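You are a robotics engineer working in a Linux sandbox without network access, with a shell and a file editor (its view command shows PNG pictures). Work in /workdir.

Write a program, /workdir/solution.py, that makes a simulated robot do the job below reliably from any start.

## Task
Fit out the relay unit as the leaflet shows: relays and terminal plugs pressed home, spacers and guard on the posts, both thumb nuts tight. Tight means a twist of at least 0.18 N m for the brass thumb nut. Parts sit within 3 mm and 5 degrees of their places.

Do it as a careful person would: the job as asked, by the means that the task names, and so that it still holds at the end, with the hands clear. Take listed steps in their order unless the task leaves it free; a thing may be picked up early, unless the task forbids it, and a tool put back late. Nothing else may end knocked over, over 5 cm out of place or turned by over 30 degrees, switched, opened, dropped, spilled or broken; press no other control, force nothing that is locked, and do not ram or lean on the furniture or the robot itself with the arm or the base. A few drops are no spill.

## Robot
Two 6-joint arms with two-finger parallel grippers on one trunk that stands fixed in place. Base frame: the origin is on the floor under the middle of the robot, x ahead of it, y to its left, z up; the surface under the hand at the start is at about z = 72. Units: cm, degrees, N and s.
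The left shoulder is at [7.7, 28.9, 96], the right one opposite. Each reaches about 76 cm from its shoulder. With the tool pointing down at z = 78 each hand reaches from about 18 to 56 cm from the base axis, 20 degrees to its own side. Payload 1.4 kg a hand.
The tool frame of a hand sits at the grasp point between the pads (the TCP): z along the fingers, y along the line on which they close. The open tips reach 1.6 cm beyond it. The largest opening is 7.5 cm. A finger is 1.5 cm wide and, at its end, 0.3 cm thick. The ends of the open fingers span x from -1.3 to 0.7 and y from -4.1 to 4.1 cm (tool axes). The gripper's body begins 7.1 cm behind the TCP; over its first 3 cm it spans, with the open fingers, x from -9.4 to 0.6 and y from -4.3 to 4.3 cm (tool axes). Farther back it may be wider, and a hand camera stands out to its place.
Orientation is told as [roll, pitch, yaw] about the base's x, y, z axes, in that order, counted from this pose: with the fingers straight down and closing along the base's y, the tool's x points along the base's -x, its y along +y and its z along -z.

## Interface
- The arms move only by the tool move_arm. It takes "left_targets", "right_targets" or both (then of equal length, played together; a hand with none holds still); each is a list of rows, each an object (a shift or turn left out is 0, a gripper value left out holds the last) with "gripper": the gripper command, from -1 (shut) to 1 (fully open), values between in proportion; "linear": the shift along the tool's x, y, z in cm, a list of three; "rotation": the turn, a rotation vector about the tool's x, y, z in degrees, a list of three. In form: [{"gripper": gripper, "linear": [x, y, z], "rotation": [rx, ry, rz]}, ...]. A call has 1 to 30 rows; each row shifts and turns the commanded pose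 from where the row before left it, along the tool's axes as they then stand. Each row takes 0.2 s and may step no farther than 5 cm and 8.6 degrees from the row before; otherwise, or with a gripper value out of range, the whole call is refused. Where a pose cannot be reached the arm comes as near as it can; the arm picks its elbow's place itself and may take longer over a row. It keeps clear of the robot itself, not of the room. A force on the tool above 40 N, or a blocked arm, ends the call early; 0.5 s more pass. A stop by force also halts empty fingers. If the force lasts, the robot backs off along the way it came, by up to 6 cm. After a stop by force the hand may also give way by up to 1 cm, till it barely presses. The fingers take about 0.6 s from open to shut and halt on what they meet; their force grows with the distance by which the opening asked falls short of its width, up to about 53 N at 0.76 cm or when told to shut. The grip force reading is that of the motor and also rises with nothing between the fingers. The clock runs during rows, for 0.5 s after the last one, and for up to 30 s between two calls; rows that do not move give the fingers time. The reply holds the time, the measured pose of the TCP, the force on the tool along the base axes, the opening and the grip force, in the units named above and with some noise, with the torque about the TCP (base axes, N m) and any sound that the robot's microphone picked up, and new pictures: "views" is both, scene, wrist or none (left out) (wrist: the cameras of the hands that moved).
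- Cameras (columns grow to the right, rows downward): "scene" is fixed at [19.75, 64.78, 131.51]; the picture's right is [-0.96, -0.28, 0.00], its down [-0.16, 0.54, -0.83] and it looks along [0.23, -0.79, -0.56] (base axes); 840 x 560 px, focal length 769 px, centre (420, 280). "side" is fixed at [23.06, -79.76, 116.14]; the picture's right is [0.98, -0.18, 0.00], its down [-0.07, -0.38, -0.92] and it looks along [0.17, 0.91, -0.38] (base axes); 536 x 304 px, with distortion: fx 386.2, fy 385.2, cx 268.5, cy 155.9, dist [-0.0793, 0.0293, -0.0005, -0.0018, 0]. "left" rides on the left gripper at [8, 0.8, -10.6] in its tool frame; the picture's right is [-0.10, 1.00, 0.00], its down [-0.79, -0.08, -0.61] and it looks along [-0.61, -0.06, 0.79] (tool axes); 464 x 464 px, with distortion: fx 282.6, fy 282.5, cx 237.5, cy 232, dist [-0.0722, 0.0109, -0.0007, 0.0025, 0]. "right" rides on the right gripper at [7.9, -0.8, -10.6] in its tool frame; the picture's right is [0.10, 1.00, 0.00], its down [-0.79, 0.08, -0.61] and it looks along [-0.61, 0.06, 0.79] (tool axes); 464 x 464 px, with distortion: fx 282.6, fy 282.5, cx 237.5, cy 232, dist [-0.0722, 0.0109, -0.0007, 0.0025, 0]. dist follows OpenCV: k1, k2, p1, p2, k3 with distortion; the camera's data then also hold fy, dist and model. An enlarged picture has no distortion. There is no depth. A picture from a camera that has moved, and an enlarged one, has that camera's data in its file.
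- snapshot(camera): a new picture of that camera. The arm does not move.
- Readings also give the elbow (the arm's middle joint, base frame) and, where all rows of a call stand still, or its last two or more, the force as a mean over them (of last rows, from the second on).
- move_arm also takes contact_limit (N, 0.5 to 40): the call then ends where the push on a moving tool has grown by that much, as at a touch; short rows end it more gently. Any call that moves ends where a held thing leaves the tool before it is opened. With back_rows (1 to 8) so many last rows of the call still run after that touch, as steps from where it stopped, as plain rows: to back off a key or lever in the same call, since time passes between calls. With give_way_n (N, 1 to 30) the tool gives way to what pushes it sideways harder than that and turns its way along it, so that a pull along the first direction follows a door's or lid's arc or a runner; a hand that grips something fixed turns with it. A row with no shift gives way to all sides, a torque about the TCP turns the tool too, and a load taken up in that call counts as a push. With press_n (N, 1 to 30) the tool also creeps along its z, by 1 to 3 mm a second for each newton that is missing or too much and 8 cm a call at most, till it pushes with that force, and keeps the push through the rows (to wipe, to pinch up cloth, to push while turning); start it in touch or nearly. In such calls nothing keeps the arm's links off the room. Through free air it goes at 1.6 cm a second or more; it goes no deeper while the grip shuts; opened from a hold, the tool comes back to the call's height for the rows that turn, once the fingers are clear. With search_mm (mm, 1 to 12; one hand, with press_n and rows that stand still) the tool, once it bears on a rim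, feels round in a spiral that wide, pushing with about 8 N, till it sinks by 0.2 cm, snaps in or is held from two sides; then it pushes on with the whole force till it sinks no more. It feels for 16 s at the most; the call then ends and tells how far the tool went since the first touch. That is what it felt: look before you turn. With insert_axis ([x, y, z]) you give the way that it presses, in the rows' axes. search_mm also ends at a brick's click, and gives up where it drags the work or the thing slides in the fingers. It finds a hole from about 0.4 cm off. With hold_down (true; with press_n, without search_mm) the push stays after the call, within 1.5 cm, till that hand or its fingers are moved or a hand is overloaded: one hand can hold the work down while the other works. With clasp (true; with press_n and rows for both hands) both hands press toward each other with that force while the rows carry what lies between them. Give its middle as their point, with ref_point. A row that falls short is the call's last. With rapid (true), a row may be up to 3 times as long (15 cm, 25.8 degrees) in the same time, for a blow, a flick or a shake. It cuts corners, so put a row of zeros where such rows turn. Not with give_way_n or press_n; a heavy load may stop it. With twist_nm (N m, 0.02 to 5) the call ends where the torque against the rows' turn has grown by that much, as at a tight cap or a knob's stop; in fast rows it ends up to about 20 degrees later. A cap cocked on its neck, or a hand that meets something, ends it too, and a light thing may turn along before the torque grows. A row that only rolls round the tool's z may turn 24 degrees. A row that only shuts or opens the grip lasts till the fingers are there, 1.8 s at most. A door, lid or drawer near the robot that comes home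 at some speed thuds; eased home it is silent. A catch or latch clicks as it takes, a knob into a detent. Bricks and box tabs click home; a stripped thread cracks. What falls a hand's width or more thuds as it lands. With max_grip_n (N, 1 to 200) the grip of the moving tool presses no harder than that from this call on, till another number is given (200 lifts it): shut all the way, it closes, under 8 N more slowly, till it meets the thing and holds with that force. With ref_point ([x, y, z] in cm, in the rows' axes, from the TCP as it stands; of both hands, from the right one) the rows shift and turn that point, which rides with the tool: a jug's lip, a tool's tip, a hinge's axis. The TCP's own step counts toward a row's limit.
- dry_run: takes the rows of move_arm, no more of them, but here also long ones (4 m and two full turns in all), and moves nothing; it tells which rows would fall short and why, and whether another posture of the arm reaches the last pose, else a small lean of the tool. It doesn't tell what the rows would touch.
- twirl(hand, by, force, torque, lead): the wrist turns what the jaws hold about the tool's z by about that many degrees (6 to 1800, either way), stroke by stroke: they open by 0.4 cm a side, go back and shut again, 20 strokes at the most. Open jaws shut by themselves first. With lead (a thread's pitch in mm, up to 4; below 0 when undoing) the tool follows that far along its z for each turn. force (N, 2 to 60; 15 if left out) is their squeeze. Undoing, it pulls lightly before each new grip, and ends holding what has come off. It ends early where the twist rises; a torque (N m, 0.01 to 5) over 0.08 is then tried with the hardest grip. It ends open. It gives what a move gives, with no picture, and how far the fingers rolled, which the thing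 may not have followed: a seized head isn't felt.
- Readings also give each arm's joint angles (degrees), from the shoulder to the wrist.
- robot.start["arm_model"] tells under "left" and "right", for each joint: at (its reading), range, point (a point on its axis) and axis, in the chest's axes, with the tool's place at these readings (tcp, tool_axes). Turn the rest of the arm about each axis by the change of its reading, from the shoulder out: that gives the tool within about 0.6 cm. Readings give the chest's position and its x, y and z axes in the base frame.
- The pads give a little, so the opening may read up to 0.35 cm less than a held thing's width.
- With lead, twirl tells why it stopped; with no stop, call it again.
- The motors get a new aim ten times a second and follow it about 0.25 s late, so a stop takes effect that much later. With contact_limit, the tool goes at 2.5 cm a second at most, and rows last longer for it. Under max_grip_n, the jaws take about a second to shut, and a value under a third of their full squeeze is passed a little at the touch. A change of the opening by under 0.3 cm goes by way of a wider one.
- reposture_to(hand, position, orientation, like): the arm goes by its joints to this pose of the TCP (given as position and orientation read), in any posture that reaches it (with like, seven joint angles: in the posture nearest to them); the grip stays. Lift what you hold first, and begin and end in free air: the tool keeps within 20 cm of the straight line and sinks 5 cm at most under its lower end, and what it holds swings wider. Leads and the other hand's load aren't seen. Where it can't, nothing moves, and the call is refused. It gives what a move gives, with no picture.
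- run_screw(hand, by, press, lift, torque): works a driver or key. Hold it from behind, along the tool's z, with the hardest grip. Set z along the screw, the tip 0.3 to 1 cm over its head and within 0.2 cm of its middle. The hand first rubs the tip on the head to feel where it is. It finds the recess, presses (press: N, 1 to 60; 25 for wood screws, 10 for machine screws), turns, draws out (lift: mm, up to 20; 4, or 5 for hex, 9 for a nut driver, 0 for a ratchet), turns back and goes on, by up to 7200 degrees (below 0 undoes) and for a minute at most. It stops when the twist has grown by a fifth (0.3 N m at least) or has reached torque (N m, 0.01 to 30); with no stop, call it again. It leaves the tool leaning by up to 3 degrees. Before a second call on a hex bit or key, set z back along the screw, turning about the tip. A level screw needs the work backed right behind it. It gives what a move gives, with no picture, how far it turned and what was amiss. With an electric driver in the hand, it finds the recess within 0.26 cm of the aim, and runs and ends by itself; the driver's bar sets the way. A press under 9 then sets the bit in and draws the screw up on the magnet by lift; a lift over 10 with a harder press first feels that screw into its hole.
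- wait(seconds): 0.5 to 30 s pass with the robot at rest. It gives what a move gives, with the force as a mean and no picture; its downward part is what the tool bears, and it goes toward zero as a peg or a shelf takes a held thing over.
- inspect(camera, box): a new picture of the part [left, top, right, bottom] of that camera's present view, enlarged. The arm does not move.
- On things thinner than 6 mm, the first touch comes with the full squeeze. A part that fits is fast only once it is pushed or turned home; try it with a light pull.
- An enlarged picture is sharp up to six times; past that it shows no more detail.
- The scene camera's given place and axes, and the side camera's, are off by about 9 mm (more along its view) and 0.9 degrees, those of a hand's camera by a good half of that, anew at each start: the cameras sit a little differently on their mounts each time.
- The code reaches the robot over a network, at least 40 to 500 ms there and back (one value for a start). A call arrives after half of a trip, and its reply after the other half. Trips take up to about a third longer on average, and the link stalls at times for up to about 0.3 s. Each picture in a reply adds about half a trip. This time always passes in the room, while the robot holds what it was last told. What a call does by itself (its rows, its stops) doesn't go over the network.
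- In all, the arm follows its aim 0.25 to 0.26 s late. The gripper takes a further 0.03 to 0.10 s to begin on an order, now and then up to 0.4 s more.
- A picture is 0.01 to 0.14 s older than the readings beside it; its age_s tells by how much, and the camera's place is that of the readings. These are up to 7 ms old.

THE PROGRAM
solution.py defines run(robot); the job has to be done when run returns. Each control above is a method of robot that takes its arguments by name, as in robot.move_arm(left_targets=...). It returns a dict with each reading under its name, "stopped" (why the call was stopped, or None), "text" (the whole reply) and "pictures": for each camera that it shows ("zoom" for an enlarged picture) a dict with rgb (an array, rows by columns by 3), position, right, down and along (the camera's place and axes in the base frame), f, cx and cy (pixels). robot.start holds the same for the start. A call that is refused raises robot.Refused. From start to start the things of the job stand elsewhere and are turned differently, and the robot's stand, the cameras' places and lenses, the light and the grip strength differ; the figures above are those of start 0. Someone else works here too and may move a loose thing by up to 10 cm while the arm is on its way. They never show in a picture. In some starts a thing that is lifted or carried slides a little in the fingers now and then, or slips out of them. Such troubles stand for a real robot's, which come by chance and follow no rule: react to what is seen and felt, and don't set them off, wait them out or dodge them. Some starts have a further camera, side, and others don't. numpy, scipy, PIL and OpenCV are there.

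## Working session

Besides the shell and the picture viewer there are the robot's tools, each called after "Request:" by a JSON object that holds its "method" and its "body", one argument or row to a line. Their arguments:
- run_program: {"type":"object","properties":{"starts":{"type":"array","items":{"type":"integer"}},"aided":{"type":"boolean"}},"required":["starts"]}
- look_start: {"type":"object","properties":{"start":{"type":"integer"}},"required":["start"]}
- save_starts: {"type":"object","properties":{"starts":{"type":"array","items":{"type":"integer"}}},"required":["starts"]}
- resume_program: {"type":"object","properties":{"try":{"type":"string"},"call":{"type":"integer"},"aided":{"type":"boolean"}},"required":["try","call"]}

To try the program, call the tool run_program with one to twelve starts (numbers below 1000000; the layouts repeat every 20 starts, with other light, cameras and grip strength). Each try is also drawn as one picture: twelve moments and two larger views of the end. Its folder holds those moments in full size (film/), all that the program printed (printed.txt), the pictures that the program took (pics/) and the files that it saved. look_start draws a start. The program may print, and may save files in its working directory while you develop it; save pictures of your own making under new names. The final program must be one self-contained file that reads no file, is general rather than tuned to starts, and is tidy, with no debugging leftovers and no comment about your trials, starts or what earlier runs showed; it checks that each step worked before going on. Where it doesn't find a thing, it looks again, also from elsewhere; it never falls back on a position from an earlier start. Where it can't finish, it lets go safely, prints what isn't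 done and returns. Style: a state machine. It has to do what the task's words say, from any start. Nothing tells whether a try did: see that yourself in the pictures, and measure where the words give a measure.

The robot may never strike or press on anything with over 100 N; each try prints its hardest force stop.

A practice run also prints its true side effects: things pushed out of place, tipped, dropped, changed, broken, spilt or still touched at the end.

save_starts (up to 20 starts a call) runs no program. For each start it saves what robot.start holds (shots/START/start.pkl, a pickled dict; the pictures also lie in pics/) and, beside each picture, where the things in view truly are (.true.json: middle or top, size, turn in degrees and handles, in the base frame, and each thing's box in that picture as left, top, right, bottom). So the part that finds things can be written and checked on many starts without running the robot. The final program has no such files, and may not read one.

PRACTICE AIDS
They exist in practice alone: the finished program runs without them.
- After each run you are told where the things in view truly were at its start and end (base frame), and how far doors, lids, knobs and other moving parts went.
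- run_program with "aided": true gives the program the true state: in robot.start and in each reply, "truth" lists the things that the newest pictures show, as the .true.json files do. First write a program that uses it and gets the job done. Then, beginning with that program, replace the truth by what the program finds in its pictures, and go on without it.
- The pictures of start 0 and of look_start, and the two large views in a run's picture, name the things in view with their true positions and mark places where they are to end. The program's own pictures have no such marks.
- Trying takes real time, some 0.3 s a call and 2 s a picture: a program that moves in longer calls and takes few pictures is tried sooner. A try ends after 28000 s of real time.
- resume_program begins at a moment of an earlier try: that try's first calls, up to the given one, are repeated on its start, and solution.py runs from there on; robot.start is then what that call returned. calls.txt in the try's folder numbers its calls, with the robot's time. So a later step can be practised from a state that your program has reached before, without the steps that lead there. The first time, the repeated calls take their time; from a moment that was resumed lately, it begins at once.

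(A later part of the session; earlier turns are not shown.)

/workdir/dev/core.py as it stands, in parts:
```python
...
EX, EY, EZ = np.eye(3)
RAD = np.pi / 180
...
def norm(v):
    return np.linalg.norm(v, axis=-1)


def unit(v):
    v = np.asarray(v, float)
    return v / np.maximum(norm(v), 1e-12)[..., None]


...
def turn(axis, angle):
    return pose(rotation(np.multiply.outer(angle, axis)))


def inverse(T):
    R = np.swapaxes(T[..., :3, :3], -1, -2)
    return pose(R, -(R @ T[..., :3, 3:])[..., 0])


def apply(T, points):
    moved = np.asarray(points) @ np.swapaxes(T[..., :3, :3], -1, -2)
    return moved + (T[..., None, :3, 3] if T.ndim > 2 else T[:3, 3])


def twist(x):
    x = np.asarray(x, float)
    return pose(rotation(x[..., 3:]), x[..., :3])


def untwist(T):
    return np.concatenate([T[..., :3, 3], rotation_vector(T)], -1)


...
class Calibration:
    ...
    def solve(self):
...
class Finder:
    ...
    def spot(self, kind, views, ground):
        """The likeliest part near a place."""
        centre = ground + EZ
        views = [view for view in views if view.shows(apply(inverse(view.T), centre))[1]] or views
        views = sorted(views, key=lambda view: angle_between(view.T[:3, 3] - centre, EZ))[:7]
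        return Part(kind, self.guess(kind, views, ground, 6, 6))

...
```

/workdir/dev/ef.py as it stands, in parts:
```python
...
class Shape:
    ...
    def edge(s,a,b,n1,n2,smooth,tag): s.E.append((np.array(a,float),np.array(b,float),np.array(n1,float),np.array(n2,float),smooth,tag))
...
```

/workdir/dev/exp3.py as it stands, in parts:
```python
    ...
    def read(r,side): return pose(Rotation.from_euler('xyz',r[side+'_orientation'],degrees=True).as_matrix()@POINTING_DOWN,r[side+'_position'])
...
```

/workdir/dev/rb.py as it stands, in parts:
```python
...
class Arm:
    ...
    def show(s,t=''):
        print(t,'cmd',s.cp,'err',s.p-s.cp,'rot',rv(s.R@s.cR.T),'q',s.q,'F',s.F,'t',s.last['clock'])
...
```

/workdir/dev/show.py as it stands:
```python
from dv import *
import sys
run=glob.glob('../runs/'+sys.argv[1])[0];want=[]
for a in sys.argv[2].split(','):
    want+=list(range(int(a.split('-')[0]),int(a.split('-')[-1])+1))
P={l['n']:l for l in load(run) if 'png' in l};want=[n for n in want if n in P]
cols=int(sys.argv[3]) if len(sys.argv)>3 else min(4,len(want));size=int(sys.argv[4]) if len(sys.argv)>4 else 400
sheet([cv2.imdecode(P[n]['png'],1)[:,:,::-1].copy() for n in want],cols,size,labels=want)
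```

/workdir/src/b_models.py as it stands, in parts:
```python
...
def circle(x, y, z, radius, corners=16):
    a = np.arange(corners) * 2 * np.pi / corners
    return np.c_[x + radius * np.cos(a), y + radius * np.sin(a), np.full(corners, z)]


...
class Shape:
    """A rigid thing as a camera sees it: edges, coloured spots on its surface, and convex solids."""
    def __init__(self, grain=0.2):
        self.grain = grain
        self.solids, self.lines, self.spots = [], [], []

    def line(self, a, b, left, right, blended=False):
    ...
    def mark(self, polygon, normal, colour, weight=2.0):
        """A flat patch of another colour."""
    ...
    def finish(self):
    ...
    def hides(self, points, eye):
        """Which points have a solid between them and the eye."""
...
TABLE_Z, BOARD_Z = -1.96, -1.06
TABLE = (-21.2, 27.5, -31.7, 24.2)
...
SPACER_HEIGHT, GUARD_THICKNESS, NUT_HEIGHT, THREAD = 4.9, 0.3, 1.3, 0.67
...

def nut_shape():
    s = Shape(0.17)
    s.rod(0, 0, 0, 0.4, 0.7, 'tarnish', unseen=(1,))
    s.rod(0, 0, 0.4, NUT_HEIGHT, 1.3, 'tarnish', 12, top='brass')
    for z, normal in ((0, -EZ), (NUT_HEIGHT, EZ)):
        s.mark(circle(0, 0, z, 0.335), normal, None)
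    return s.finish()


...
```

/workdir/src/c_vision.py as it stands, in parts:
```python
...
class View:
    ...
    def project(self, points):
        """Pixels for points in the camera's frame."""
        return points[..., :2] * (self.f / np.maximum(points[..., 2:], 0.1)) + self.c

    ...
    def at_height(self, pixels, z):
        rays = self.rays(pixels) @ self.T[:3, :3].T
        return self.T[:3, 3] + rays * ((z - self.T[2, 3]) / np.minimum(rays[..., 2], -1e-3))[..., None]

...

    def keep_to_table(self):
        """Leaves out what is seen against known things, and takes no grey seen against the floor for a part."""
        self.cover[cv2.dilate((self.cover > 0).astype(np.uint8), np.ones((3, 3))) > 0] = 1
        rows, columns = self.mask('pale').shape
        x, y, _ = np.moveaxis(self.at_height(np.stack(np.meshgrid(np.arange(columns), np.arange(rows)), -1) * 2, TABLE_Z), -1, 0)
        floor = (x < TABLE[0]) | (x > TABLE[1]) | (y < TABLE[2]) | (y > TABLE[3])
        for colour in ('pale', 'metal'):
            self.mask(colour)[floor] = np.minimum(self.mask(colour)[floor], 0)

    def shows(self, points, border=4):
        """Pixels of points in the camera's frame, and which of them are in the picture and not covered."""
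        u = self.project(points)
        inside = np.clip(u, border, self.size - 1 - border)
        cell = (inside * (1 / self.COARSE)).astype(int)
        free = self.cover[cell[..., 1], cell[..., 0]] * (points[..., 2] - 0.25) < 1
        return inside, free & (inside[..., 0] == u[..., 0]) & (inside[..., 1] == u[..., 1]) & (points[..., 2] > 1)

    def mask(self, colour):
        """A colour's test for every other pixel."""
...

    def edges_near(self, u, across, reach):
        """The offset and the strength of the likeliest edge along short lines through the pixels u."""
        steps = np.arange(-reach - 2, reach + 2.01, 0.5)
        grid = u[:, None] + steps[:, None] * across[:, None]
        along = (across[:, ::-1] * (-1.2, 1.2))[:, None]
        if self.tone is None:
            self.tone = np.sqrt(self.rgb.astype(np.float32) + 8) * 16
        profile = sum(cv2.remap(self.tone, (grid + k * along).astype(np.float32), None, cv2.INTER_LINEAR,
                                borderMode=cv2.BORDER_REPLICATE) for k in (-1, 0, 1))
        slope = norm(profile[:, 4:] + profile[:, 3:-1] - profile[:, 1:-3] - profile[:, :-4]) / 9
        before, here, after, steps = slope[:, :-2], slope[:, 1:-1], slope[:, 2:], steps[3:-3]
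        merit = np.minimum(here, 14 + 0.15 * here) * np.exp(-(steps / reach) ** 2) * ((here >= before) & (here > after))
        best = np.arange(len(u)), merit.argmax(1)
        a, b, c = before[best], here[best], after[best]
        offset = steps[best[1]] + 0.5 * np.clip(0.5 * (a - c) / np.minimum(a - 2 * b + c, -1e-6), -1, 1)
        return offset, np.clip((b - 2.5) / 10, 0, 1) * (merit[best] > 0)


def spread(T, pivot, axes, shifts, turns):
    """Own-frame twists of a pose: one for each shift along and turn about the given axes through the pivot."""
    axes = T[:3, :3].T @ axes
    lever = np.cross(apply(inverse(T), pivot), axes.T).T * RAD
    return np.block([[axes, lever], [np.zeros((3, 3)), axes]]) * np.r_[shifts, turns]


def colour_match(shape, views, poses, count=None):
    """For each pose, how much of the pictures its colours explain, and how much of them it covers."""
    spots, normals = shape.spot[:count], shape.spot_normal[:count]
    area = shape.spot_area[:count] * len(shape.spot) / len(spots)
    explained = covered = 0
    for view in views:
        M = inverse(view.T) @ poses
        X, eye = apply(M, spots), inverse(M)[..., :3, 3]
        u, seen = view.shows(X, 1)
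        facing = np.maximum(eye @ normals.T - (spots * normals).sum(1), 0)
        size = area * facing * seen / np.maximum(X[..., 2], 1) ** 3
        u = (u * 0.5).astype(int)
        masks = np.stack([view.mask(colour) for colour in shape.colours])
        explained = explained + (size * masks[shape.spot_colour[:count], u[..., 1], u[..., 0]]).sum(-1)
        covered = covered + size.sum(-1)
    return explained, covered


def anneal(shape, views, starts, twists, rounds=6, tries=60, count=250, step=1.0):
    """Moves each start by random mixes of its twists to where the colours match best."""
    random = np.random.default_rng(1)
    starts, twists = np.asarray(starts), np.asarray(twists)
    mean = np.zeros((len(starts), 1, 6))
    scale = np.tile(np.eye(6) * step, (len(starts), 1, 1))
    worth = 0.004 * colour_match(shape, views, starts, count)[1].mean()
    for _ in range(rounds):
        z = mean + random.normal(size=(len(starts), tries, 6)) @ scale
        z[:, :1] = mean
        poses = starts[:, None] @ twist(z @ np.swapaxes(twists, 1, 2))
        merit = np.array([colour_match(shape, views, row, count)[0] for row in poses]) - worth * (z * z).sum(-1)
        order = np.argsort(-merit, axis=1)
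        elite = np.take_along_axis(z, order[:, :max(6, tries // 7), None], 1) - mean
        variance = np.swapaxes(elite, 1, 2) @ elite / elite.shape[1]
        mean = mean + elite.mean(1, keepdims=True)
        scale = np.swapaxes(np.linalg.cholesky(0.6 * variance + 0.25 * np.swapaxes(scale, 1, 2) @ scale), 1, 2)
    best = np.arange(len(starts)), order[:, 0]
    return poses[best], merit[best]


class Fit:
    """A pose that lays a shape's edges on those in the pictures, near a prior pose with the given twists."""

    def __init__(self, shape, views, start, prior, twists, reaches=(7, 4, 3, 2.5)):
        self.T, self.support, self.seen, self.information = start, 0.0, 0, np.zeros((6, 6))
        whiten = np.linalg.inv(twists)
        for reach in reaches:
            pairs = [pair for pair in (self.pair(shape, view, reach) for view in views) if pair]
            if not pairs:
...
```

```bash
cd /workdir; sed -n '646,675p;705,773p;969,998p' runs/017_start5/out.txt | grep -v "option\|checkpoint\|spots\|  unit" | sed 's/stops so far.*//; s/np.float64//; s/| wide.*pic/pic/' | cut -c1-150; cd dev; python3 show.py 017_start5 400-402,465-470,224,225 4 380
```

```text
## INSERT spacer clock 913
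  in hand [-0.15 -0.00 0.06 0.35 -0.03 -0.02] sup 0.91 match 0.57 pic 296
  measured [-0.91 -0.59 -3.17 1.07 -0.29 0.09]
  in hand [-0.13 0.00 0.04 0.36 -0.28 0.02] sup 0.90 match 0.60 pic 298
  measured [-0.40 -0.70 -5.48 1.42 -1.18 0.24]
 peck [0.00 0.00]
  in hand [-0.14 0.00 0.05 0.14 -0.20 0.01] sup 0.85 match 0.61 pic 300
  measured [0.27 1.03 -6.88 -1.94 1.23 0.07]
  push 5.80 [0.51 0.66 -2.68 -2.42 -0.79 -1.50] F [-8.90 6.40 31.70] M [-0.25 0.01 -0.22] w 1.3 
  in hand [-0.16 0.00 0.07 0.05 0.02 0.01] sup 0.89 match 0.63 pic 302
  measured [0.31 0.72 -2.61 -2.12 -0.80 -2.04]
 peck [0.00 0.00]
  in hand [-0.11 0.01 0.02 0.26 -0.46 0.06] sup 0.90 match 0.60 pic 304
  measured [0.33 -0.25 -6.98 -0.45 -0.00 0.41]
  push 5.80 [-0.16 0.12 0.26 -1.37 0.08 -0.82] F [-4.50 3.20 24.50] M [-0.07 0.16 -0.13] w 1.33 
  in hand [-0.03 0.01 -0.14 0.93 -0.76 -0.17] sup 0.87 match 0.59 pic 306
  measured [0.09 -0.05 -0.06 -1.08 -0.42 -0.91]
  push -0.30 [0.02 -0.01 -0.27 -1.12 -0.15 -0.88] F [-1.80 1.50 1.30] M [-0.08 0.03 0.07] w 1.3 
  in hand [-0.03 0.02 -0.15 0.81 -0.93 -0.11] sup 0.85 match 0.58 pic 308
  measured [0.09 -0.08 -0.09 -1.21 -0.25 -0.81]
  seated [0.04 -0.04 0.01 -0.14 -0.48 -1.47] sup 0.98 match 0.97 pic 310
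## INSERT spacer clock 1083
  in hand [0.03 -0.02 -0.04 -0.22 -0.06 0.07] sup 0.63 match 0.20 pic 320
  measured [0.50 -0.21 -2.04 -0.57 2.37 -0.22]
  in hand [0.01 -0.02 -0.02 -0.17 -0.15 0.06] sup 0.62 match 0.62 pic 322
  measured [0.06 0.04 -6.74 0.07 -0.82 0.05]
 peck [0.00 0.00]
  in hand [0.01 -0.02 -0.01 -0.20 -0.11 0.09] sup 0.59 match 0.63 pic 324
  measured [-0.16 0.06 -6.72 -0.16 -0.66 0.40]
  push 5.80 [0.07 0.07 0.58 -0.20 1.64 0.86] F [-5.20 -5.80 19.40] M [-0.11 0.19 0.06] w 1.25  
  in hand [0.02 -0.02 -0.06 -0.50 0.99 0.23] sup 0.72 match 0.56 pic 326
  measured [-0.17 0.14 0.44 -0.02 0.72 1.01]
  push -0.30 [-0.11 -0.08 -0.03 -0.30 0.55 0.56] F [3.00 1.30 -1.00] M [0.10 0.00 -0.04] w 1.25  
  in hand [0.01 -0.02 -0.06 -0.38 1.34 0.18] sup 0.64 match 0.53 pic 328
  measured [-0.08 -0.03 0.09 -0.25 -0.09 0.52]
  seated [-0.02 0.04 0.03 0.00 0.79 0.47] sup 0.97 match 0.91 pic 330
## CHOOSE spacer clock 1134
## SURVEY spacer clock 1134
  find unit (array([0.11, -0.00, -0.01, -0.01, -0.07, 0.15]), (0.766691730617392))
leads spacer 0.23 [2.10 5.70 4.80] 0.22 [3.10 -0.10 6.70] 0.20 [1.80 -5.00 5.00] 0.19 [1.90 5.90 5.20] 0.18 [2.00 -5.30 5.30] 0.03 [-3.40 -6.20 -0.80]
## CHOOSE spacer clock 1169
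## EXAMINE spacer clock 1169
examine spacer [341, 342] [1.84 6.71 5.09 -92.32 -153.48 -1.80] sup 0.76 match 0.84 lead 1.61
## CHOOSE spacer clock 1180
## SURVEY spacer clock 1180
  find unit (array([0.16, -0.00, 0.06, 0.10, 0.01, 0.05]), (0.7660346573606567))
leads spacer 0.23 [2.10 5.60 5.00] 0.22 [2.10 5.60 4.80] 0.22 [3.00 -0.20 6.70] 0.17 [1.60 -5.00 5.00] 0.16 [1.90 -5.10 5.20] 0.08 [-4.60 -5.40 -1.10]
## CHOOSE spacer clock 1215
## EXAMINE spacer clock 1215
examine spacer [353, 354] [1.65 6.68 5.18 36.32 -174.93 0.76] sup 0.57 match 0.70 lead 1.28
## PICK spacer clock 1224
## MAKE_ROOM spacer clock 1224
## CHOOSE spacer clock 1224
## EXAMINE spacer clock 1224
examine spacer [355, 356] [-4.14 8.06 9.57 22.29 114.68 -105.20] sup 0.37 match 0.91 lead 1.28
examine spacer [355, 356, 357] [-4.68 3.32 9.75 -35.23 106.44 129.01] sup 0.36 match 0.87 lead 0.21
## SURVEY spacer clock 1237
  find unit (array([0.16, 0.00, -0.03, -0.03, -0.05, 0.14]), (0.7406028604968177))
leads spacer 0.30 [1.50 -5.20 5.10] 0.27 [2.20 -6.80 7.20] 0.23 [-4.40 -4.30 -1.10] 0.21 [1.90 5.30 4.80] 0.16 [1.60 6.80 7.20] 0.16 [2.80 0.20 6.90] 
## CHOOSE spacer clock 1271
## EXAMINE spacer clock 1271
examine spacer [368, 369] [2.20 -3.67 4.80 32.65 -169.49 -1.55] sup 0.39 match 0.25 lead 0.08
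examine spacer [368, 369, 370] [1.90 -6.75 5.08 65.97 -166.77 0.25] sup 0.74 match 0.73 lead 1.47
## CHOOSE spacer clock 1293
## INSERT guard clock 1618
  in hand [-0.03 0.01 -0.02 0.13 0.16 -0.05] sup 0.72 match 0.97 pic 460
  measured [0.16 0.01 4.23 -0.38 -0.07 -0.15]
  in hand [-0.03 0.01 -0.03 0.21 0.17 -0.07] sup 0.80 match 0.97 pic 462
  measured [-0.04 0.20 2.77 -0.06 -0.16 -0.06]
 peck [0.00 0.00]
  in hand [-0.03 0.01 -0.03 0.23 0.18 -0.07] sup 0.89 match 0.97 pic 464
  measured [0.05 0.00 2.20 -0.16 -0.29 0.04]
  push 0.90 [-0.12 0.07 1.67 0.25 0.61 -0.29] F [6.00 -2.80 2.90] M [0.08 0.05 0.00] w 3.77  
  in hand [-0.03 0.01 -0.04 0.20 0.07 -0.06] sup 0.89 match 0.97 pic 466
  measured [-0.15 0.28 1.65 0.40 0.71 -0.22]
 peck [0.00 0.00]
  in hand [-0.03 0.01 -0.04 0.25 0.07 -0.05] sup 0.89 match 0.97 pic 468
  measured [0.07 0.07 2.19 0.18 0.11 -0.18]
  push 0.90 [-0.12 -0.08 1.00 0.09 -0.00 0.19] F [-0.70 -1.10 0.30] M [0.01 0.01 -0.03] w 3.77  
  in hand [-0.04 -0.00 -0.04 -0.13 0.09 0.09] sup 0.95 match 0.97 pic 470
  measured [-0.12 -0.08 1.02 0.09 0.40 0.18]
  push -0.30 [-0.08 0.03 0.04 0.02 0.02 0.06] F [-3.60 1.20 -0.20] M [-0.05 -0.04 -0.03] w 3.77  
  in hand [-0.05 0.01 -0.02 0.28 0.08 -0.05] sup 0.91 match 0.98 pic 472
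  measured [-0.12 -0.03 0.05 -0.02 -0.22 0.14]
  seated [-0.12 -0.05 0.02 0.32 -0.24 0.05] sup 0.91 match 0.98 pic 474
```

View /workdir/view/a.png

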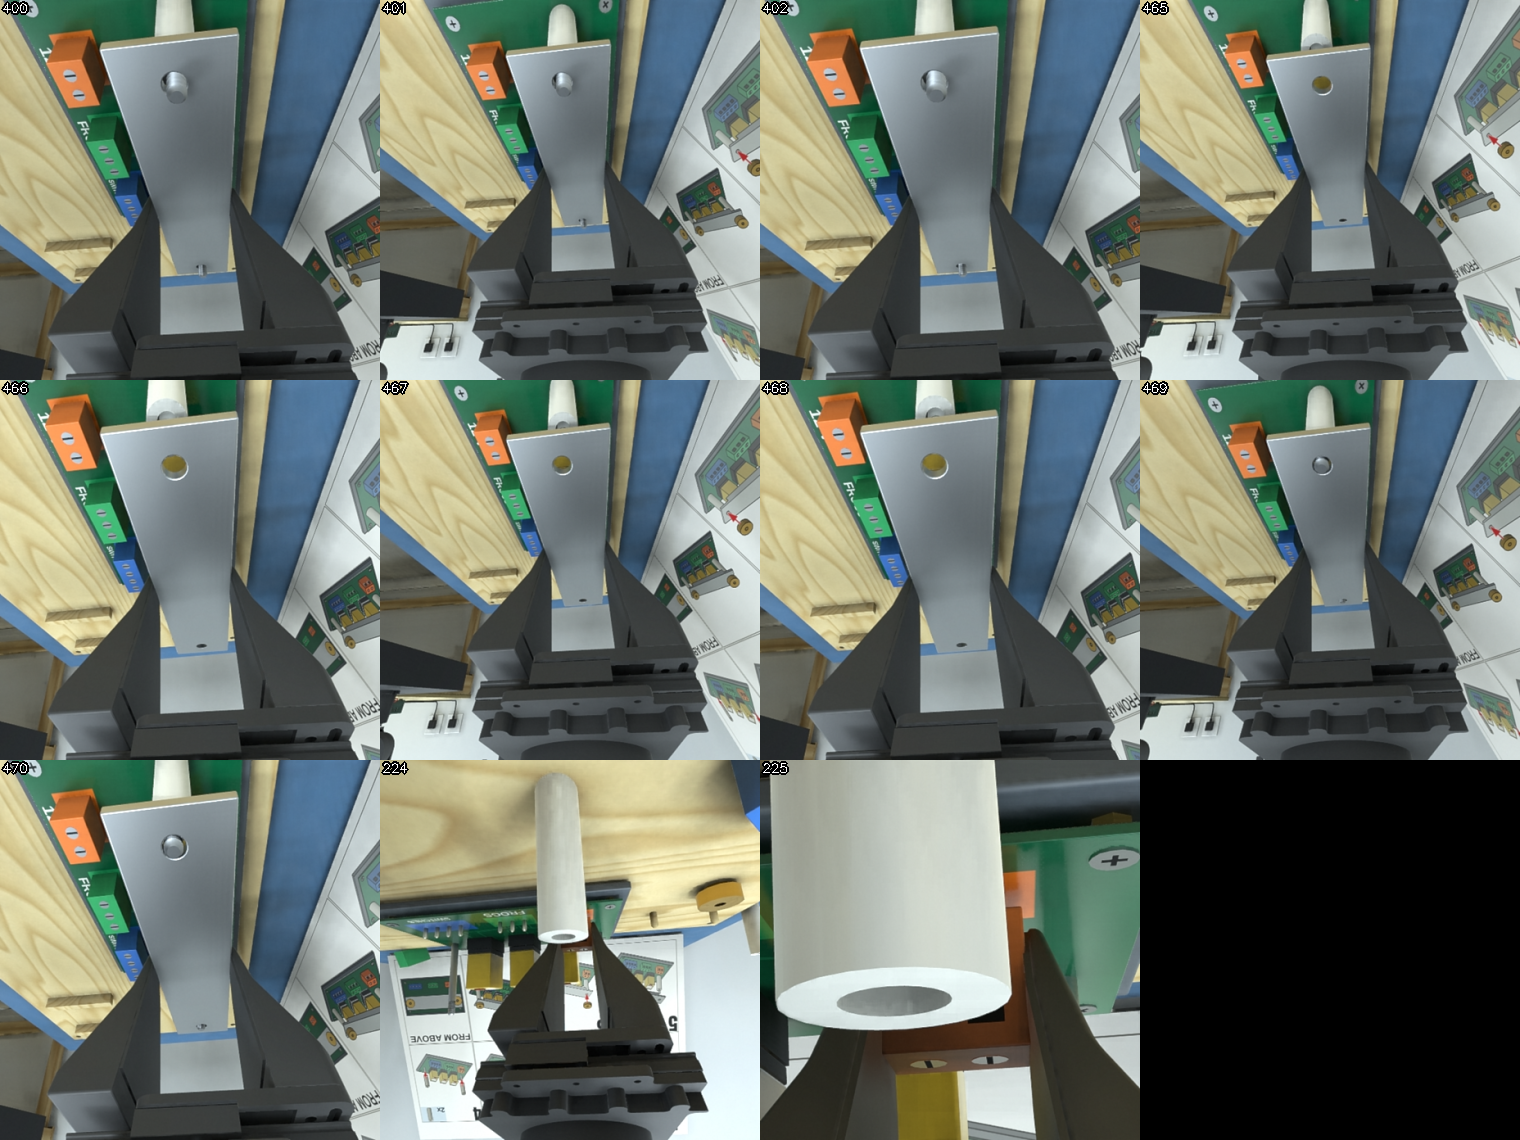

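```bash
cd /workdir; cat > dev/pk.py <<'E'
import sys,re,glob
for run in sorted(glob.glob('/workdir/runs/'+sys.argv[1])):
    kind=None;line=''
    for l in open(run+'/out.txt'):
        l=l.rstrip()
        if l.startswith('## '):
            if line: print(line);line=''
            kind=l.split(' clock')[0][3:]
            on=kind.startswith('INSERT') and re.search(sys.argv[2],kind)
            if on: print(run[-10:],kind)
        elif kind and on:
            if l.startswith(' peck'):
                if line: print(line)
                line=' '+l[6:];first=True
            elif l.startswith('  push'):
                m=re.match(r'  push (\S+) .*F \[(\S+) (\S+) (\S+)\]',l);line+=f' >{float(m[1]):.1f} F{float(m[4]):.0f}'+('!' if 'heard' in l else '')
            elif l.startswith('  measured') and line:
                v=l.split('[')[1].rstrip(']').split();line+=' ('+' '.join(v[:3])+(' t%.1f'%((float(v[3])**2+float(v[4])**2)**.5))+')'
            elif l.startswith('SETB'): line+=' '+l[17:]
E
python3 dev/pk.py '017_*' 'relay|plug' | cut -c1-220
```

```text
017_start0 INSERT relay
 [0.00 0.00] (0.11 -0.19 1.19 t2.1) >-0.1 F2 (-0.00 0.01 0.54 t0.3) >-0.9 F5 (-0.00 0.04 0.50 t1.4)
 [0.00 -0.06] (0.08 -0.19 1.24 t0.9) >-0.1 F3 (0.00 0.05 0.57 t1.7) >-0.9 F5 (0.00 0.02 0.50 t0.0)
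 [0.00 -0.09] (0.01 -0.10 1.27 t1.1) >-0.1 F4 (0.17 -0.23 0.65 t1.0)
 [-0.03 -0.09] (-0.06 0.13 1.33 t1.4) >-0.1 F2 (0.06 -0.12 0.66 t1.2) >-0.9 F4 (0.10 -0.13 0.67 t0.8)
 [-0.09 -0.06] (-0.11 -0.06 1.13 t1.4) >-0.1 F2 (0.00 0.03 0.55 t1.3) >-0.9 F4 (0.00 0.03 0.49 t0.3)
 [-0.09 -0.09] (-0.10 -0.14 1.07 t0.2) >-0.1 F3 (0.01 0.02 0.68 t0.1) >-0.9 F4 (0.00 0.03 0.54 t1.1)
 [-0.12 -0.09] (0.01 -0.16 1.34 t0.3) >-0.1 F3 (0.00 0.02 0.63 t0.6) >-0.9 F4 (0.00 0.02 0.52 t0.3)
 [-0.12 -0.09] (-0.15 0.01 1.25 t1.0) >-0.1 F3 (0.04 -0.15 0.65 t0.8) >-0.9 F6 (0.06 -0.13 0.66 t0.9)
 [-0.15 -0.06] (0.00 -0.19 1.31 t0.5) >-0.1 F2 (0.00 0.04 0.55 t1.1) >-0.9 F5 (0.01 0.03 0.47 t0.6) >-1.5 F7 >-2.1 F8 >-2.7 F10 >-3.3 F11 >-3.9 F12! (0.01 -0.07 0.07 t0.6)
017_start0 INSERT relay
 [0.00 0.00] (-0.16 -0.03 0.98 t0.2) >-0.1 F2 (0.03 -0.03 0.61 t0.2) >-0.9 F4 (0.03 -0.02 0.56 t0.1)
 [-0.03 0.03] (0.04 0.10 1.14 t0.1) >-0.1 F2 (0.02 -0.03 0.75 t0.5) >-0.9 F3 (0.02 -0.04 0.57 t0.5)
 [-0.06 0.06] (-0.01 0.03 1.21 t0.1) >-0.1 F2 (0.02 -0.04 0.58 t0.6) >-0.9 F4 (0.02 -0.05 0.55 t0.5)
 [-0.06 0.09] (-0.21 -0.00 1.28 t0.8) >-0.1 F2 (0.01 -0.01 0.61 t0.7) >-0.9 F4 (0.02 -0.03 0.56 t0.7)
 [-0.06 0.09] (-0.12 0.06 1.00 t0.3) >-0.1 F3 (0.03 -0.03 0.65 t0.5) >-0.9 F4 (0.02 -0.04 0.54 t0.3)
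 [-0.06 0.12] (-0.10 0.04 1.10 t0.2) >-0.1 F2 (0.02 -0.03 0.63 t0.6) >-0.9 F3 (0.02 -0.05 0.53 t0.1)
 [-0.06 0.12] (-0.09 0.06 1.18 t0.1) >-0.1 F2 (0.02 -0.03 0.73 t0.8) >-0.9 F3 (0.02 -0.04 0.55 t0.4)
 [-0.09 0.12] (-0.02 0.29 1.34 t0.2) >-0.1 F3 (0.02 0.13 0.84 t0.7) >-0.9 F5 (0.04 0.06 0.71 t0.3)
 [-0.12 0.09] (-0.10 0.07 1.32 t0.3) >-0.1 F3 (0.01 0.08 0.77 t0.9) >-0.9 F5 (0.02 0.14 0.80 t0.7)
 [-0.15 0.03] (-0.25 -0.02 1.23 t0.6) >-0.1 F4 (0.12 -0.11 0.76 t1.2) >-0.9 F5 (0.14 -0.05 0.78 t0.5) the relay did not go onto its seat')
017_start0 INSERT relay
 [0.00 0.00] (-0.16 0.02 1.01 t0.3) >-0.1 F3 (0.10 -0.12 0.51 t1.2) >-0.9 F6 (0.14 -0.18 0.51 t0.2)
 [0.00 0.00] (0.14 -0.04 1.27 t1.9) >-0.1 F2 (0.04 0.16 0.35 t0.4) >-0.9 F4 (0.06 0.16 0.34 t0.3) >-1.5 F6 >-2.1 F7 >-2.7 F8 >-3.3 F11 >-3.9 F13! (0.05 0.16 -0.27 t1.1)
017_start0 INSERT relay
 [0.00 0.00] (0.07 0.11 1.30 t0.4) >-0.1 F2 (0.15 0.02 0.54 t2.0) >-0.9 F5 (0.16 0.03 0.51 t1.2)
 [-0.03 0.00] (-0.04 -0.06 1.02 t0.2) >-0.1 F3 (0.16 0.01 0.68 t0.8) >-0.9 F5 (0.17 0.01 0.52 t0.4)
 [-0.03 0.00] (0.08 -0.01 1.28 t0.3) >-0.1 F3 (0.15 0.01 0.72 t0.7) >-0.9 F8 (0.17 0.01 0.52 t0.3)
 [-0.03 0.00] (-0.10 -0.12 1.10 t0.2) >-0.1 F2 (0.15 0.02 0.70 t0.9) >-0.9 F4 (0.17 0.01 0.58 t0.4)
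 [-0.03 0.00] (0.04 0.07 1.32 t0.3) >-0.1 F3 (-0.01 -0.00 0.70 t1.3) >-0.9 F6 (0.18 0.04 0.49 t1.0)
 [-0.06 0.00] (-0.19 -0.12 1.37 t0.8) >-0.1 F2 (0.14 0.01 0.56 t2.2) >-0.9 F4 (0.16 0.01 0.53 t0.8)
 [-0.06 0.00] (-0.14 -0.07 1.26 t1.9) >-0.1 F3 (-0.02 -0.00 0.67 t0.2) >-0.9 F5 (0.14 0.01 0.54 t2.3)
 [-0.06 0.00] (-0.33 0.22 1.28 t1.8) >-0.1 F4 (0.09 0.01 0.61 t1.7) >-0.9 F5 (0.16 0.01 0.52 t1.1)
 [-0.06 0.00] (-0.26 -0.01 1.18 t2.0) >-0.1 F1 (0.43 -0.01 0.68 t2.0)
 [-0.06 0.00] (0.07 0.08 1.38 t0.4) >-0.1 F4 (-0.03 0.00 0.75 t0.3) >-0.9 F7 (-0.02 0.01 0.55 t0.4) the relay did not go onto its seat')
017_start0 INSERT relay
 [0.00 0.00] (-0.01 -0.18 1.05 t1.9) >-0.1 F3 (0.13 0.46 0.72 t2.2)
 [0.00 0.00] (0.06 -0.25 1.09 t1.7) >-0.1 F1 (-0.09 0.32 0.70 t1.6)
 [0.00 0.00] (0.05 -0.19 1.11 t1.3) >-0.1 F2 (-0.06 0.20 0.68 t0.4)
 [0.00 0.00] (-0.01 0.05 1.11 t0.4) >-0.1 F2 (0.02 -0.02 0.64 t0.1) >-0.9 F4 (0.00 -0.01 0.51 t0.2)
 [0.00 0.00] (-0.08 -0.11 0.88 t0.2) >-0.1 F3 (0.02 0.01 0.73 t0.3) >-0.9 F4 (0.02 0.03 0.55 t0.4)
 [-0.06 -0.06] (0.01 0.01 1.35 t0.4) >-0.1 F2 (-0.00 -0.03 0.69 t0.5) >-0.9 F4 (0.01 -0.01 0.56 t0.2)
 [-0.12 -0.06] (-0.01 0.09 1.15 t2.2) >-0.1 F2 (0.02 -0.01 0.74 t3.1) >-0.9 F2 (0.01 -0.02 0.55 t0.7)
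 [-0.15 -0.03] (-0.15 -0.25 0.97 t0.5) >-0.1 F2 (0.01 -0.00 0.75 t0.2) >-0.9 F5 (0.01 0.01 0.55 t0.2)
 [-0.15 -0.06] (-0.08 -0.12 1.14 t0.6) >-0.1 F4 (-0.31 0.05 0.70 t0.8)
 [-0.12 -0.09] (-0.15 -0.06 0.95 t0.8) >-0.1 F3 (-0.00 -0.04 0.65 t0.6) >-0.9 F5 (-0.01 -0.06 0.58 t0.4) the relay did not go onto its seat')
017_start0 INSERT relay
 [0.00 0.00] (0.15 0.04 1.31 t0.6) >-0.1 F3 (0.17 0.04 0.59 t1.2) >-0.9 F6 (0.16 0.04 0.55 t0.8)
 [-0.03 0.00] (-0.05 -0.13 1.01 t1.2) >-0.1 F2 (0.17 0.03 0.63 t1.0) >-0.9 F5 (0.14 0.03 0.61 t1.5)
 [-0.03 0.00] (-0.13 0.10 0.96 t1.1) >-0.1 F4 (0.17 0.03 0.54 t0.7) >-0.9 F6 (0.18 0.05 0.50 t0.2)
 [-0.03 0.00] (0.06 -0.19 1.26 t0.4) >-0.1 F2 (0.16 0.04 0.65 t0.7) >-0.9 F5 (0.15 0.04 0.57 t0.9)
 [-0.06 0.00] (-0.16 0.01 1.05 t0.7) >-0.1 F2 (0.16 0.04 0.68 t0.8) >-0.9 F4 (0.16 0.04 0.56 t0.6)
 [-0.06 0.00] (-0.00 -0.13 1.25 t0.7) >-0.1 F2 (0.17 0.04 0.62 t1.0) >-0.9 F5 (0.16 0.04 0.55 t0.8)
 [-0.06 0.00] (-0.13 0.09 1.10 t1.1) >-0.1 F2 (0.16 0.04 0.63 t1.1) >-0.9 F5 (0.17 0.04 0.53 t0.6)
 [-0.06 0.00] (-0.02 0.04 1.24 t0.3) >-0.1 F2 (0.17 0.04 0.58 t1.0) >-0.9 F5 (0.17 0.05 0.53 t0.8)
 [-0.06 0.00] (-0.36 0.12 0.92 t0.3) >-0.1 F2 (0.02 0.27 0.69 t0.9)
 [-0.06 -0.03] (0.07 -0.01 1.28 t0.5) >-0.1 F3 (0.18 0.04 0.67 t0.4) >-0.9 F6 (0.16 0.03 0.59 t1.3) the relay did not go onto its seat')
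017_start0 INSERT relay
 [0.00 0.00] (-0.07 0.05 0.85 t0.7) >-0.1 F4 (-0.02 0.00 0.59 t0.2) >-0.9 F5 (-0.03 0.00 0.53 t0.1)
 [0.06 0.00] (0.18 0.10 1.45 t0.9) >-0.1 F3 (-0.01 0.00 0.68 t0.8) >-0.9 F6 (-0.03 0.00 0.49 t0.2) >-1.5 F8 >-2.1 F10 >-2.7 F11 >-3.3 F13! (-0.04 0.01 0.03 t0.7)
017_start0 INSERT orange plug
 [0.00 0.00] (-0.15 0.08 1.36 t0.1) >-0.0 F2 (0.16 -0.01 0.64 t0.5) >-0.9 F4 (-0.03 -0.02 0.56 t0.7) >-1.5 F7 >-2.1 F9 >-2.7 F11 >-3.3 F13 >-3.9 F14! (0.14 -0.01 -0.07 t0.9)
017_start0 INSERT green plug
 [0.00 0.00] (-0.05 -0.04 1.28 t0.2) >-0.0 F3 (0.02 0.02 0.64 t1.0) >-0.9 F7 (0.04 0.02 0.55 t0.8) >-1.5 F8 >-2.1 F11 >-2.7 F10! (0.04 0.01 0.08 t0.8)
017_start0 INSERT blue plug
 [0.00 0.00] (0.13 0.03 1.34 t0.1) >-0.0 F3 (0.05 0.02 0.56 t0.3) >-0.9 F6 (0.06 0.02 0.45 t0.2) >-1.5 F8 >-2.1 F9 >-2.7 F11 >-3.3 F14! (0.09 0.02 -0.05 t0.1)
017_start5 INSERT relay
 [0.00 0.00] (-0.04 -0.03 1.02 t0.3) >-0.1 F3 (0.00 0.03 0.57 t0.3) >-0.9 F6 (0.00 0.03 0.49 t0.1) >-1.5 F8 >-2.1 F9 >-2.7 F11 >-3.3 F12! (0.00 0.03 0.02 t0.3)
017_start5 INSERT relay
 [0.00 0.00] (-0.06 -0.08 1.17 t0.2) >-0.1 F3 (0.02 -0.03 0.54 t0.2) >-0.9 F5 (0.02 -0.03 0.50 t0.3)
 [-0.03 0.03] (-0.19 0.07 0.96 t0.0) >-0.1 F2 (0.02 -0.03 0.55 t0.2) >-0.9 F5 (0.02 -0.04 0.48 t0.3) >-1.5 F6 >-2.1 F9 >-2.7 F10 >-3.3 F10! (0.01 -0.04 -0.04 t0.5)
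017_start5 INSERT relay
 [0.00 0.00] (-0.05 0.09 1.13 t1.0) >-0.1 F2 (-0.04 0.04 0.62 t0.7) >-0.9 F6 (-0.03 0.04 0.55 t0.4)
 [0.03 -0.03] (0.13 -0.05 1.24 t0.6) >-0.1 F3 (0.04 -0.20 0.68 t1.5)
 [0.03 0.00] (-0.03 -0.22 1.41 t0.6) >-0.1 F3 (-0.02 0.12 0.73 t1.0) >-0.9 F3 (-0.02 0.13 0.55 t0.5)
 [0.03 -0.03] (0.06 -0.20 1.15 t0.3) >-0.1 F2 (-0.02 0.12 0.65 t0.7) >-0.9 F4 (-0.03 0.04 0.55 t0.3)
 [0.09 -0.03] (0.20 -0.18 1.42 t1.1) >-0.1 F3 (0.18 0.10 0.74 t0.8)
 [0.06 -0.06] (0.07 -0.30 1.28 t0.4) >-0.1 F3 (-0.01 -0.15 0.71 t0.2) >-0.9 F5 (0.27 -0.38 0.72 t1.3)
 [0.06 -0.06] (0.07 -0.13 1.12 t0.2) >-0.1 F3 (-0.02 0.11 0.71 t1.0) >-0.9 F4 (-0.02 0.12 0.55 t0.3)
 [0.06 -0.06] (0.07 -0.13 1.14 t0.6) >-0.1 F4 (-0.01 0.01 0.59 t0.7) >-0.9 F6 (0.00 0.12 0.58 t0.2)
 [0.06 -0.06] (0.07 -0.18 0.99 t0.7) >-0.1 F3 (-0.02 0.04 0.66 t0.6) >-0.9 F5 (0.01 0.13 0.53 t0.7)
 [0.03 -0.09] (-0.04 -0.39 1.33 t1.1) >-0.1 F3 (-0.02 0.12 0.64 t0.9) >-0.9 F5 (0.03 0.17 0.55 t0.8) the relay did not go onto its seat')
017_start5 INSERT relay
 [0.00 0.00] (0.12 -0.12 1.12 t0.3) >-0.1 F3 (0.01 0.04 0.54 t1.7) >-0.9 F4 (0.01 0.05 0.50 t1.2)
 [0.00 -0.06] (0.04 -0.06 1.14 t0.7) >-0.1 F3 (0.02 0.04 0.59 t1.0) >-0.9 F4 (0.01 0.05 0.53 t1.1)
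 [0.00 -0.09] (0.09 -0.04 1.44 t0.8) >-0.1 F3 (-0.04 -0.16 0.65 t1.7) >-0.9 F2 (0.03 -0.32 0.50 t1.6)
 [0.00 -0.09] (0.06 0.11 1.20 t0.5) >-0.1 F3 (0.01 0.02 0.60 t0.4) >-0.9 F5 (0.01 0.03 0.53 t1.3)
 [-0.03 -0.09] (-0.01 -0.14 1.07 t1.3) >-0.1 F2 (0.01 0.02 0.70 t0.2) >-0.9 F5 (0.01 0.02 0.54 t0.3)
 [-0.06 -0.09] (-0.01 -0.10 1.11 t0.4) >-0.1 F2 (0.00 0.02 0.61 t1.0) >-0.9 F4 (0.00 0.03 0.54 t0.4)
 [-0.06 -0.12] (-0.19 -0.10 1.03 t0.8) >-0.1 F3 (0.01 0.04 0.58 t0.6) >-0.9 F4 (0.01 0.02 0.50 t0.2)
 [-0.06 -0.12] (-0.01 0.00 1.34 t1.2) >-0.1 F2 (0.01 0.03 0.65 t0.9) >-0.9 F5 (0.01 0.03 0.51 t0.2)
 [-0.09 -0.12] (-0.05 -0.00 1.07 t0.9) >-0.1 F4 (-0.12 -0.22 0.65 t0.7)
 [0.09 -0.12] (-0.15 -0.06 1.01 t0.5) >-0.1 F3 (0.01 0.03 0.53 t0.5) >-0.9 F2 (0.01 0.03 0.52 t0.1) the relay did not go onto its seat')
017_start5 INSERT relay
 [0.00 0.00] (-0.05 -0.03 0.94 t0.8) >-0.1 F2 (0.01 0.06 0.53 t0.2) >-0.9 F4 (0.00 0.07 0.47 t0.2) >-1.5 F6 >-2.1 F7 >-2.7 F9 >-3.3 F10 >-3.9 F12! (0.00 0.06 -0.03 t0.7)
017_start5 INSERT orange plug
 [0.00 0.00] (0.03 0.20 1.11 t0.4) >-0.0 F5 (0.21 -0.02 0.67 t0.8)
 [0.00 0.00] (-0.03 -0.01 1.38 t0.3) >-0.0 F3 (0.57 -0.14 0.78 t1.5)
 [0.00 0.00] (-0.06 -0.16 1.35 t0.2) >-0.0 F4 (0.18 -0.02 0.64 t0.5) >-0.9 F10 the orange plug is not seen as it should sit in the fingers')
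017_start5 INSERT orange plug
 [0.00 0.00] (0.16 0.03 1.35 t0.4) >-0.0 F5 (0.13 -0.01 0.54 t0.5) >-0.9 F9 (0.18 -0.00 0.37 t0.4) >-1.5 F11 >-2.1 F14! (0.16 -0.01 -0.06 t0.4)
017_start5 INSERT green plug
 [0.00 0.00] (0.03 0.03 1.28 t0.5) >-0.0 F4 (0.15 0.00 0.74 t0.4) >-0.9 F8 (0.21 -0.05 0.74 t0.5)
 [0.00 0.00] (0.00 -0.07 1.17 t0.2) >-0.0 F4 (-0.01 -0.06 0.62 t0.1) >-0.9 F6 (-0.01 -0.04 0.52 t0.3) >-1.5 F9 >-2.1 F12 >-2.7 F11! (-0.01 0.04 -0.02 t0.1)
017_start5 INSERT blue plug
 [0.00 0.00] (0.00 -0.02 1.20 t0.1) >-0.0 F2 (0.03 -0.12 0.62 t0.4) >-0.9 F6 (0.02 -0.13 0.45 t0.3) >-1.5 F8 >-2.1 F8 >-2.7 F12 >-3.3 F13! (0.02 -0.20 -0.11 t0.6)
```

```bash
cd /workdir; cp -r src dev/src_017; cat > /tmp/ed1.py <<'E'
import re
def sub(f,a,b,n=1):
    s=open('/workdir/src/'+f).read()
    assert s.count(a)>=1,(f,a)
    assert n!=1 or s.count(a)==1,(f,a,s.count(a))
    open('/workdir/src/'+f,'w').write(s.replace(a,b))
def cut(f,a,b,new):
    s=open('/workdir/src/'+f).read()
    i=s.index(a);j=s.index(b,i) if b else len(s)
    open('/workdir/src/'+f,'w').write(s[:i]+new+s[j:])
E
cat > /tmp/e.py <<'E'
exec(open('/tmp/ed1.py').read())
f='b_models.py'
sub(f,"""        self.solids, self.lines, self.spots = [], [], []
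""","""        self.solids, self.lines, self.spots, self.variants = [], [], [], [self]

    def include(self, other, T, density=1.0):
        \"\"\"Adds another shape at the pose T, with that share of its edge points.\"\"\"
        R = T[:3, :3]
        self.lines += [(apply(T, a), apply(T, b), R @ left, R @ right, blended, length * density)
                       for a, b, left, right, blended, length in other.lines]
        self.spots += [(apply(T, p), R @ normal, colour, area / density)
                       for p, normal, colour, area in other.spots[::round(1 / density)]]
        self.solids += [(apply(T, corners), planes @ inverse(T)) for corners, planes in other.solids]
        return self
""")
sub(f,"""def nut_shape():
    s = Shape(0.17)""","""def nut_shape():
    \"\"\"The nut counts as round; its variants have the corners of its rim turned every way.\"\"\"
    s = Shape(0.17)""")
sub(f,"""    for z, normal in ((0, -EZ), (NUT_HEIGHT, EZ)):
        s.mark(circle(0, 0, z, 0.335), normal, None)
""","""    for z, normal in ((0, -EZ), (NUT_HEIGHT, EZ)):
        s.mark(circle(0, 0, z, 0.335), normal, None)
    s.variants += [Shape().include(s, turn(EZ, yaw)).finish() for yaw in range(5, 30, 5)]
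""")
f='c_vision.py'
cut(f,"    def keep_to_table","    def shows",'''    def discount(self, where):
        """Takes no grey or white for a part in those pixels of the masks."""
        for colour in ('pale', 'metal'):
            self.mask(colour)[where] = np.minimum(self.mask(colour)[where], 0)

    def discount_background(self, leaflet):
        """The floor and the leaflet are as pale as some parts."""
        rows, columns = self.mask('pale').shape
        pixels = np.stack(np.meshgrid(np.arange(columns), np.arange(rows)), -1) * 2
        x, y, _ = np.moveaxis(apply(inverse(leaflet), self.at_height(pixels, TABLE_Z)), -1, 0)
        self.discount(x > 0)
        x, y, _ = np.moveaxis(self.at_height(pixels, TABLE_Z), -1, 0)
        self.discount((x < TABLE[0]) | (x > TABLE[1]) | (y < TABLE[2]) | (y > TABLE[3]))

    def keep_to_table(self):
        """Leaves out what is seen against known things."""
        self.cover[cv2.dilate((self.cover > 0).astype(np.uint8), np.ones((3, 3))) > 0] = 1

''')
cut(f,"    def edges_near","def spread",'''    def edges(self, u, across, reach):
        """Edges along short lines through the pixels u: at each half pixel, the contrast of an edge there and its offset."""
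        steps = np.arange(-reach - 1.5, reach + 1.51, 0.5)
        grid = u[:, None] + steps[:, None] * across[:, None]
        along = (across[:, ::-1] * (-1.2, 1.2))[:, None]
        if self.tone is None:
            self.tone = np.sqrt(self.rgb.astype(np.float32) + 8) * 16
        profile = sum(cv2.remap(self.tone, (grid + k * along).astype(np.float32), None, cv2.INTER_LINEAR,
                                borderMode=cv2.BORDER_REPLICATE) for k in (-1, 0, 1))
        slope = norm(profile[:, 4:] + profile[:, 3:-1] - profile[:, 1:-3] - profile[:, :-4]) / 9
        before, here, after = slope[:, :-2], slope[:, 1:-1], slope[:, 2:]
        offsets = steps[3:-3] + 0.5 * np.clip(0.5 * (before - after) / np.minimum(before - 2 * here + after, -1e-6), -1, 1)
        return here * ((here >= before) & (here > after)), offsets


''')
cut(f,"def colour_match","def anneal",'''def colour_match(shape, views, poses, count=None):
    """For each pose, how much of the pictures its colours explain, how much it covers, and how much of that tells."""
    spots, normals = shape.spot[:count], shape.spot_normal[:count]
    area = shape.spot_area[:count] * len(shape.spot) / len(spots)
    explained = covered = telling = 0
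    for view in views:
        M = inverse(view.T) @ poses
        X, eye = apply(M, spots), inverse(M)[..., :3, 3]
        u, seen = view.shows(X, 1)
        facing = np.maximum(eye @ normals.T - (spots * normals).sum(1), 0)
        size = area * facing * seen / np.maximum(X[..., 2], 1) ** 3
        u = (u * 0.5).astype(int)
        tests = np.stack([view.mask(colour) for colour in shape.colours])[shape.spot_colour[:count], u[..., 1], u[..., 0]]
        explained, covered = explained + (size * tests).sum(-1), covered + size.sum(-1)
        telling = telling + (size * (tests != 0)).sum(-1)
    return explained, covered, telling


''')
cut(f,"class Fit:",None,'''class Outline:
    """The points on the edges of a shape at T that the pictures show."""

    def __init__(self, shape, views, T):
        self.views, rows = [], []
        for view in views:
            M = inverse(view.T) @ T
            eye = inverse(M)[:3, 3]
            a, b = (shape.edge_normals * unit(eye - shape.edge)).sum(-1)
            sharp = (np.maximum(a, b) > 0.12) & ((np.minimum(a, b) > 0.06) | (np.minimum(a, b) < 0))
            X = apply(M, shape.edge)
            u, seen = view.shows(X)
            k = np.flatnonzero(seen & np.where(shape.blended, a * b < 0, sharp))
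            k = k[~shape.hides(shape.edge[k], eye)]
            if len(k) > 5:
                across = unit(view.project(X[k] + 0.01 * shape.tangent[k] @ M[:3, :3].T) - u[k])[:, ::-1] * (-1, 1)
                normals = np.c_[across * view.f, -((u[k] - view.c) * across).sum(1)] / X[k, 2:] @ view.T[:3, :3].T
                self.views.append((view, u[k], across))
                rows.append((shape.edge[k], shape.edge_weight[k], normals, view.T[:3, 2] / X[k, 2:], view.T[:3, 3] + 0 * X[k]))
        if rows:
            self.points, self.share, self.normals, self.depths, self.eyes = map(np.concatenate, zip(*rows))
            self.weight = self.share * 4 / max(1, self.share.sum() / 40)

    def edges(self, reach):
        return map(np.concatenate, zip(*(view.edges(u, across, reach) for view, u, across in self.views)))

    def misses(self, T, offsets=0.0):
        """By how many pixels each point, with the shape at T, misses an edge at that offset, and the slopes of that."""
        normals = self.normals - self.depths * np.reshape(offsets, (-1, 1))
        own = normals @ T[:3, :3]
        return ((apply(T, self.points) - self.eyes) * normals).sum(1), np.c_[own, np.cross(self.points, own) * RAD]


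def edge_strength(contrast):
    return np.clip((contrast - 2.5) / 10, 0, 1)


class Fit:
    """A pose that lays a shape's edges on those in the pictures, near a prior pose with the given twists."""

    def __init__(self, shape, views, start, prior, twists, reaches=(7, 4, 3, 2.5)):
        self.T, self.support, self.seen, self.information = start, 0.0, 0, np.zeros((6, 6))
        whiten = np.linalg.inv(twists)
        for reach in reaches:
            outline = Outline(shape, views, self.T)
            if not outline.views:
                break
            contrast, offsets = outline.edges(reach)
            merit = np.minimum(contrast, 14 + 0.15 * contrast) * np.exp(-(offsets / reach) ** 2)
            best = np.arange(len(merit)), merit.argmax(1)
            strength = edge_strength(contrast[best])
            for k in range(4):
                miss, J = outline.misses(self.T, offsets[best])
                weight = outline.weight * strength / (1 + (miss * (3 + k) / reach) ** 2) ** 2
                self.information = J.T @ (J * weight[:, None])
                pull = J.T @ (weight * miss) + whiten.T @ whiten @ untwist(inverse(prior) @ self.T)
                self.T = self.T @ twist(-np.linalg.solve(self.information + whiten.T @ whiten, pull))
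            self.seen = outline.share.sum()
            self.support = (outline.share * strength * (abs(miss) < 1.2)).sum() / self.seen
        self.surprise = norm(whiten @ untwist(inverse(prior) @ self.T))
        self.explained, self.covered, telling = colour_match(shape, views, self.T) if shape.spots else (0.0, 0.0, 0.0)
        self.match = (self.explained + 0.05 * self.covered) / (telling + 0.1 * self.covered + 1e-9)


def edge_search(shape, views, prior, twists, count=2):
    """Lets many poses round a prior slide onto the nearest edges. Returns the best ones, with their merits."""
    outline = Outline(shape, views, prior)
    if not outline.views:
        return []
    J = outline.misses(prior)[1] @ twists
    reach = int(np.clip(3 * np.percentile(norm(J), 80), 8, 60))
    strength = edge_strength(next(outline.edges(reach))).astype(np.float32)
    products, rows = (J[:, :, None] * J[:, None]).reshape(-1, 36), np.arange(len(J))
    z = np.random.default_rng(0).normal(size=(160, 6)) * np.linspace(0, 2, 160)[:, None]
    for blur in (5, 4, 3, 2, 1.5, 1.2, 1, 1):
        steps = np.arange(-3 * blur, 3 * blur + 0.1, 0.5)[None]
        near, pull = (cv2.filter2D(strength, -1, np.exp(-0.5 * (steps / blur) ** 2) * factor, borderType=cv2.BORDER_CONSTANT)
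                      for factor in (1, steps))
        cells = rows, np.clip(2 * (z @ J.T + reach) + 0.5, 0, 4 * reach).astype(int)
        hit = np.minimum(near[cells], 1)
        weight = outline.weight * hit / blur ** 2
        step = (weight * pull[cells] / (near[cells] + 1e-3)) @ J - z
        z = z + np.linalg.solve((weight @ products).reshape(-1, 6, 6) + np.eye(6), step[..., None])[..., 0]
    merits, found = hit @ outline.share / outline.share.sum() - 0.004 * (z * z).sum(1), []
    for _ in range(count):
        best = merits.argmax()
        found.append((merits[best], prior @ twist(twists @ z[best])))
        merits[((z - z[best]) @ J.T).std(1) < 1.5] = -1
    return found


def refit(shape, views, prior, twists, rounds=6, tries=80):
    """The best fit near a prior pose, after a search by edges and that many rounds of a search by colour."""
    found = sorted(((merit, variant, T) for variant in shape.variants for merit, T in edge_search(variant, views, prior, twists)),
                   key=lambda found: -found[0])[:3]
    fits = [Fit(variant, views, T, prior, twists, (4, 3, 2.5)) for _, variant, T in found]
    shape = found[0][1] if found else shape
    fits.append(Fit(shape, views, anneal(shape, views, [prior], [twists], rounds, tries, 400)[0][0] if rounds else prior, prior, twists))
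    scale = max(max(fit.covered for fit in fits), 1e-9)
    return max(fits, key=lambda fit: fit.support + 0.5 * fit.explained / scale - 0.004 * fit.surprise ** 2)
''')
E
python3 /tmp/e.py; grep -n "colour_match" src/*.py | grep -v "^src/c_vision"; grep -n "pair" dev/dv.py
```

```text
src/g1_bench.py:129:        starts = grid[np.argsort(-colour_match(self.fixture, [view], grid, 500)[0])[:4]]
src/g1_bench.py:167:            fit = fit_at(grid[colour_match(self.unit, views, grid, 150)[0].argmax()])
src/g1_bench.py:175:        explained, covered = colour_match(self.panel, views, grid)
src/g2_finder.py:39:        merits = colour_match(shape, views, starts, 150)[0].reshape(-1, len(kind.lying(30)))
src/g2_finder.py:58:        matches = np.array([colour_match(shape, [view], pose(p=nudges @ view.T[:3, :3].T) @ part.T, 400) for view in views])
src/g2_finder.py:145:        covered = max(colour_match(shape, views, poses[order[0]])[1], 1e-9)
6:    f=Fit.__new__(Fit);f.T=T;p=f.pair(shape,view,2)
```

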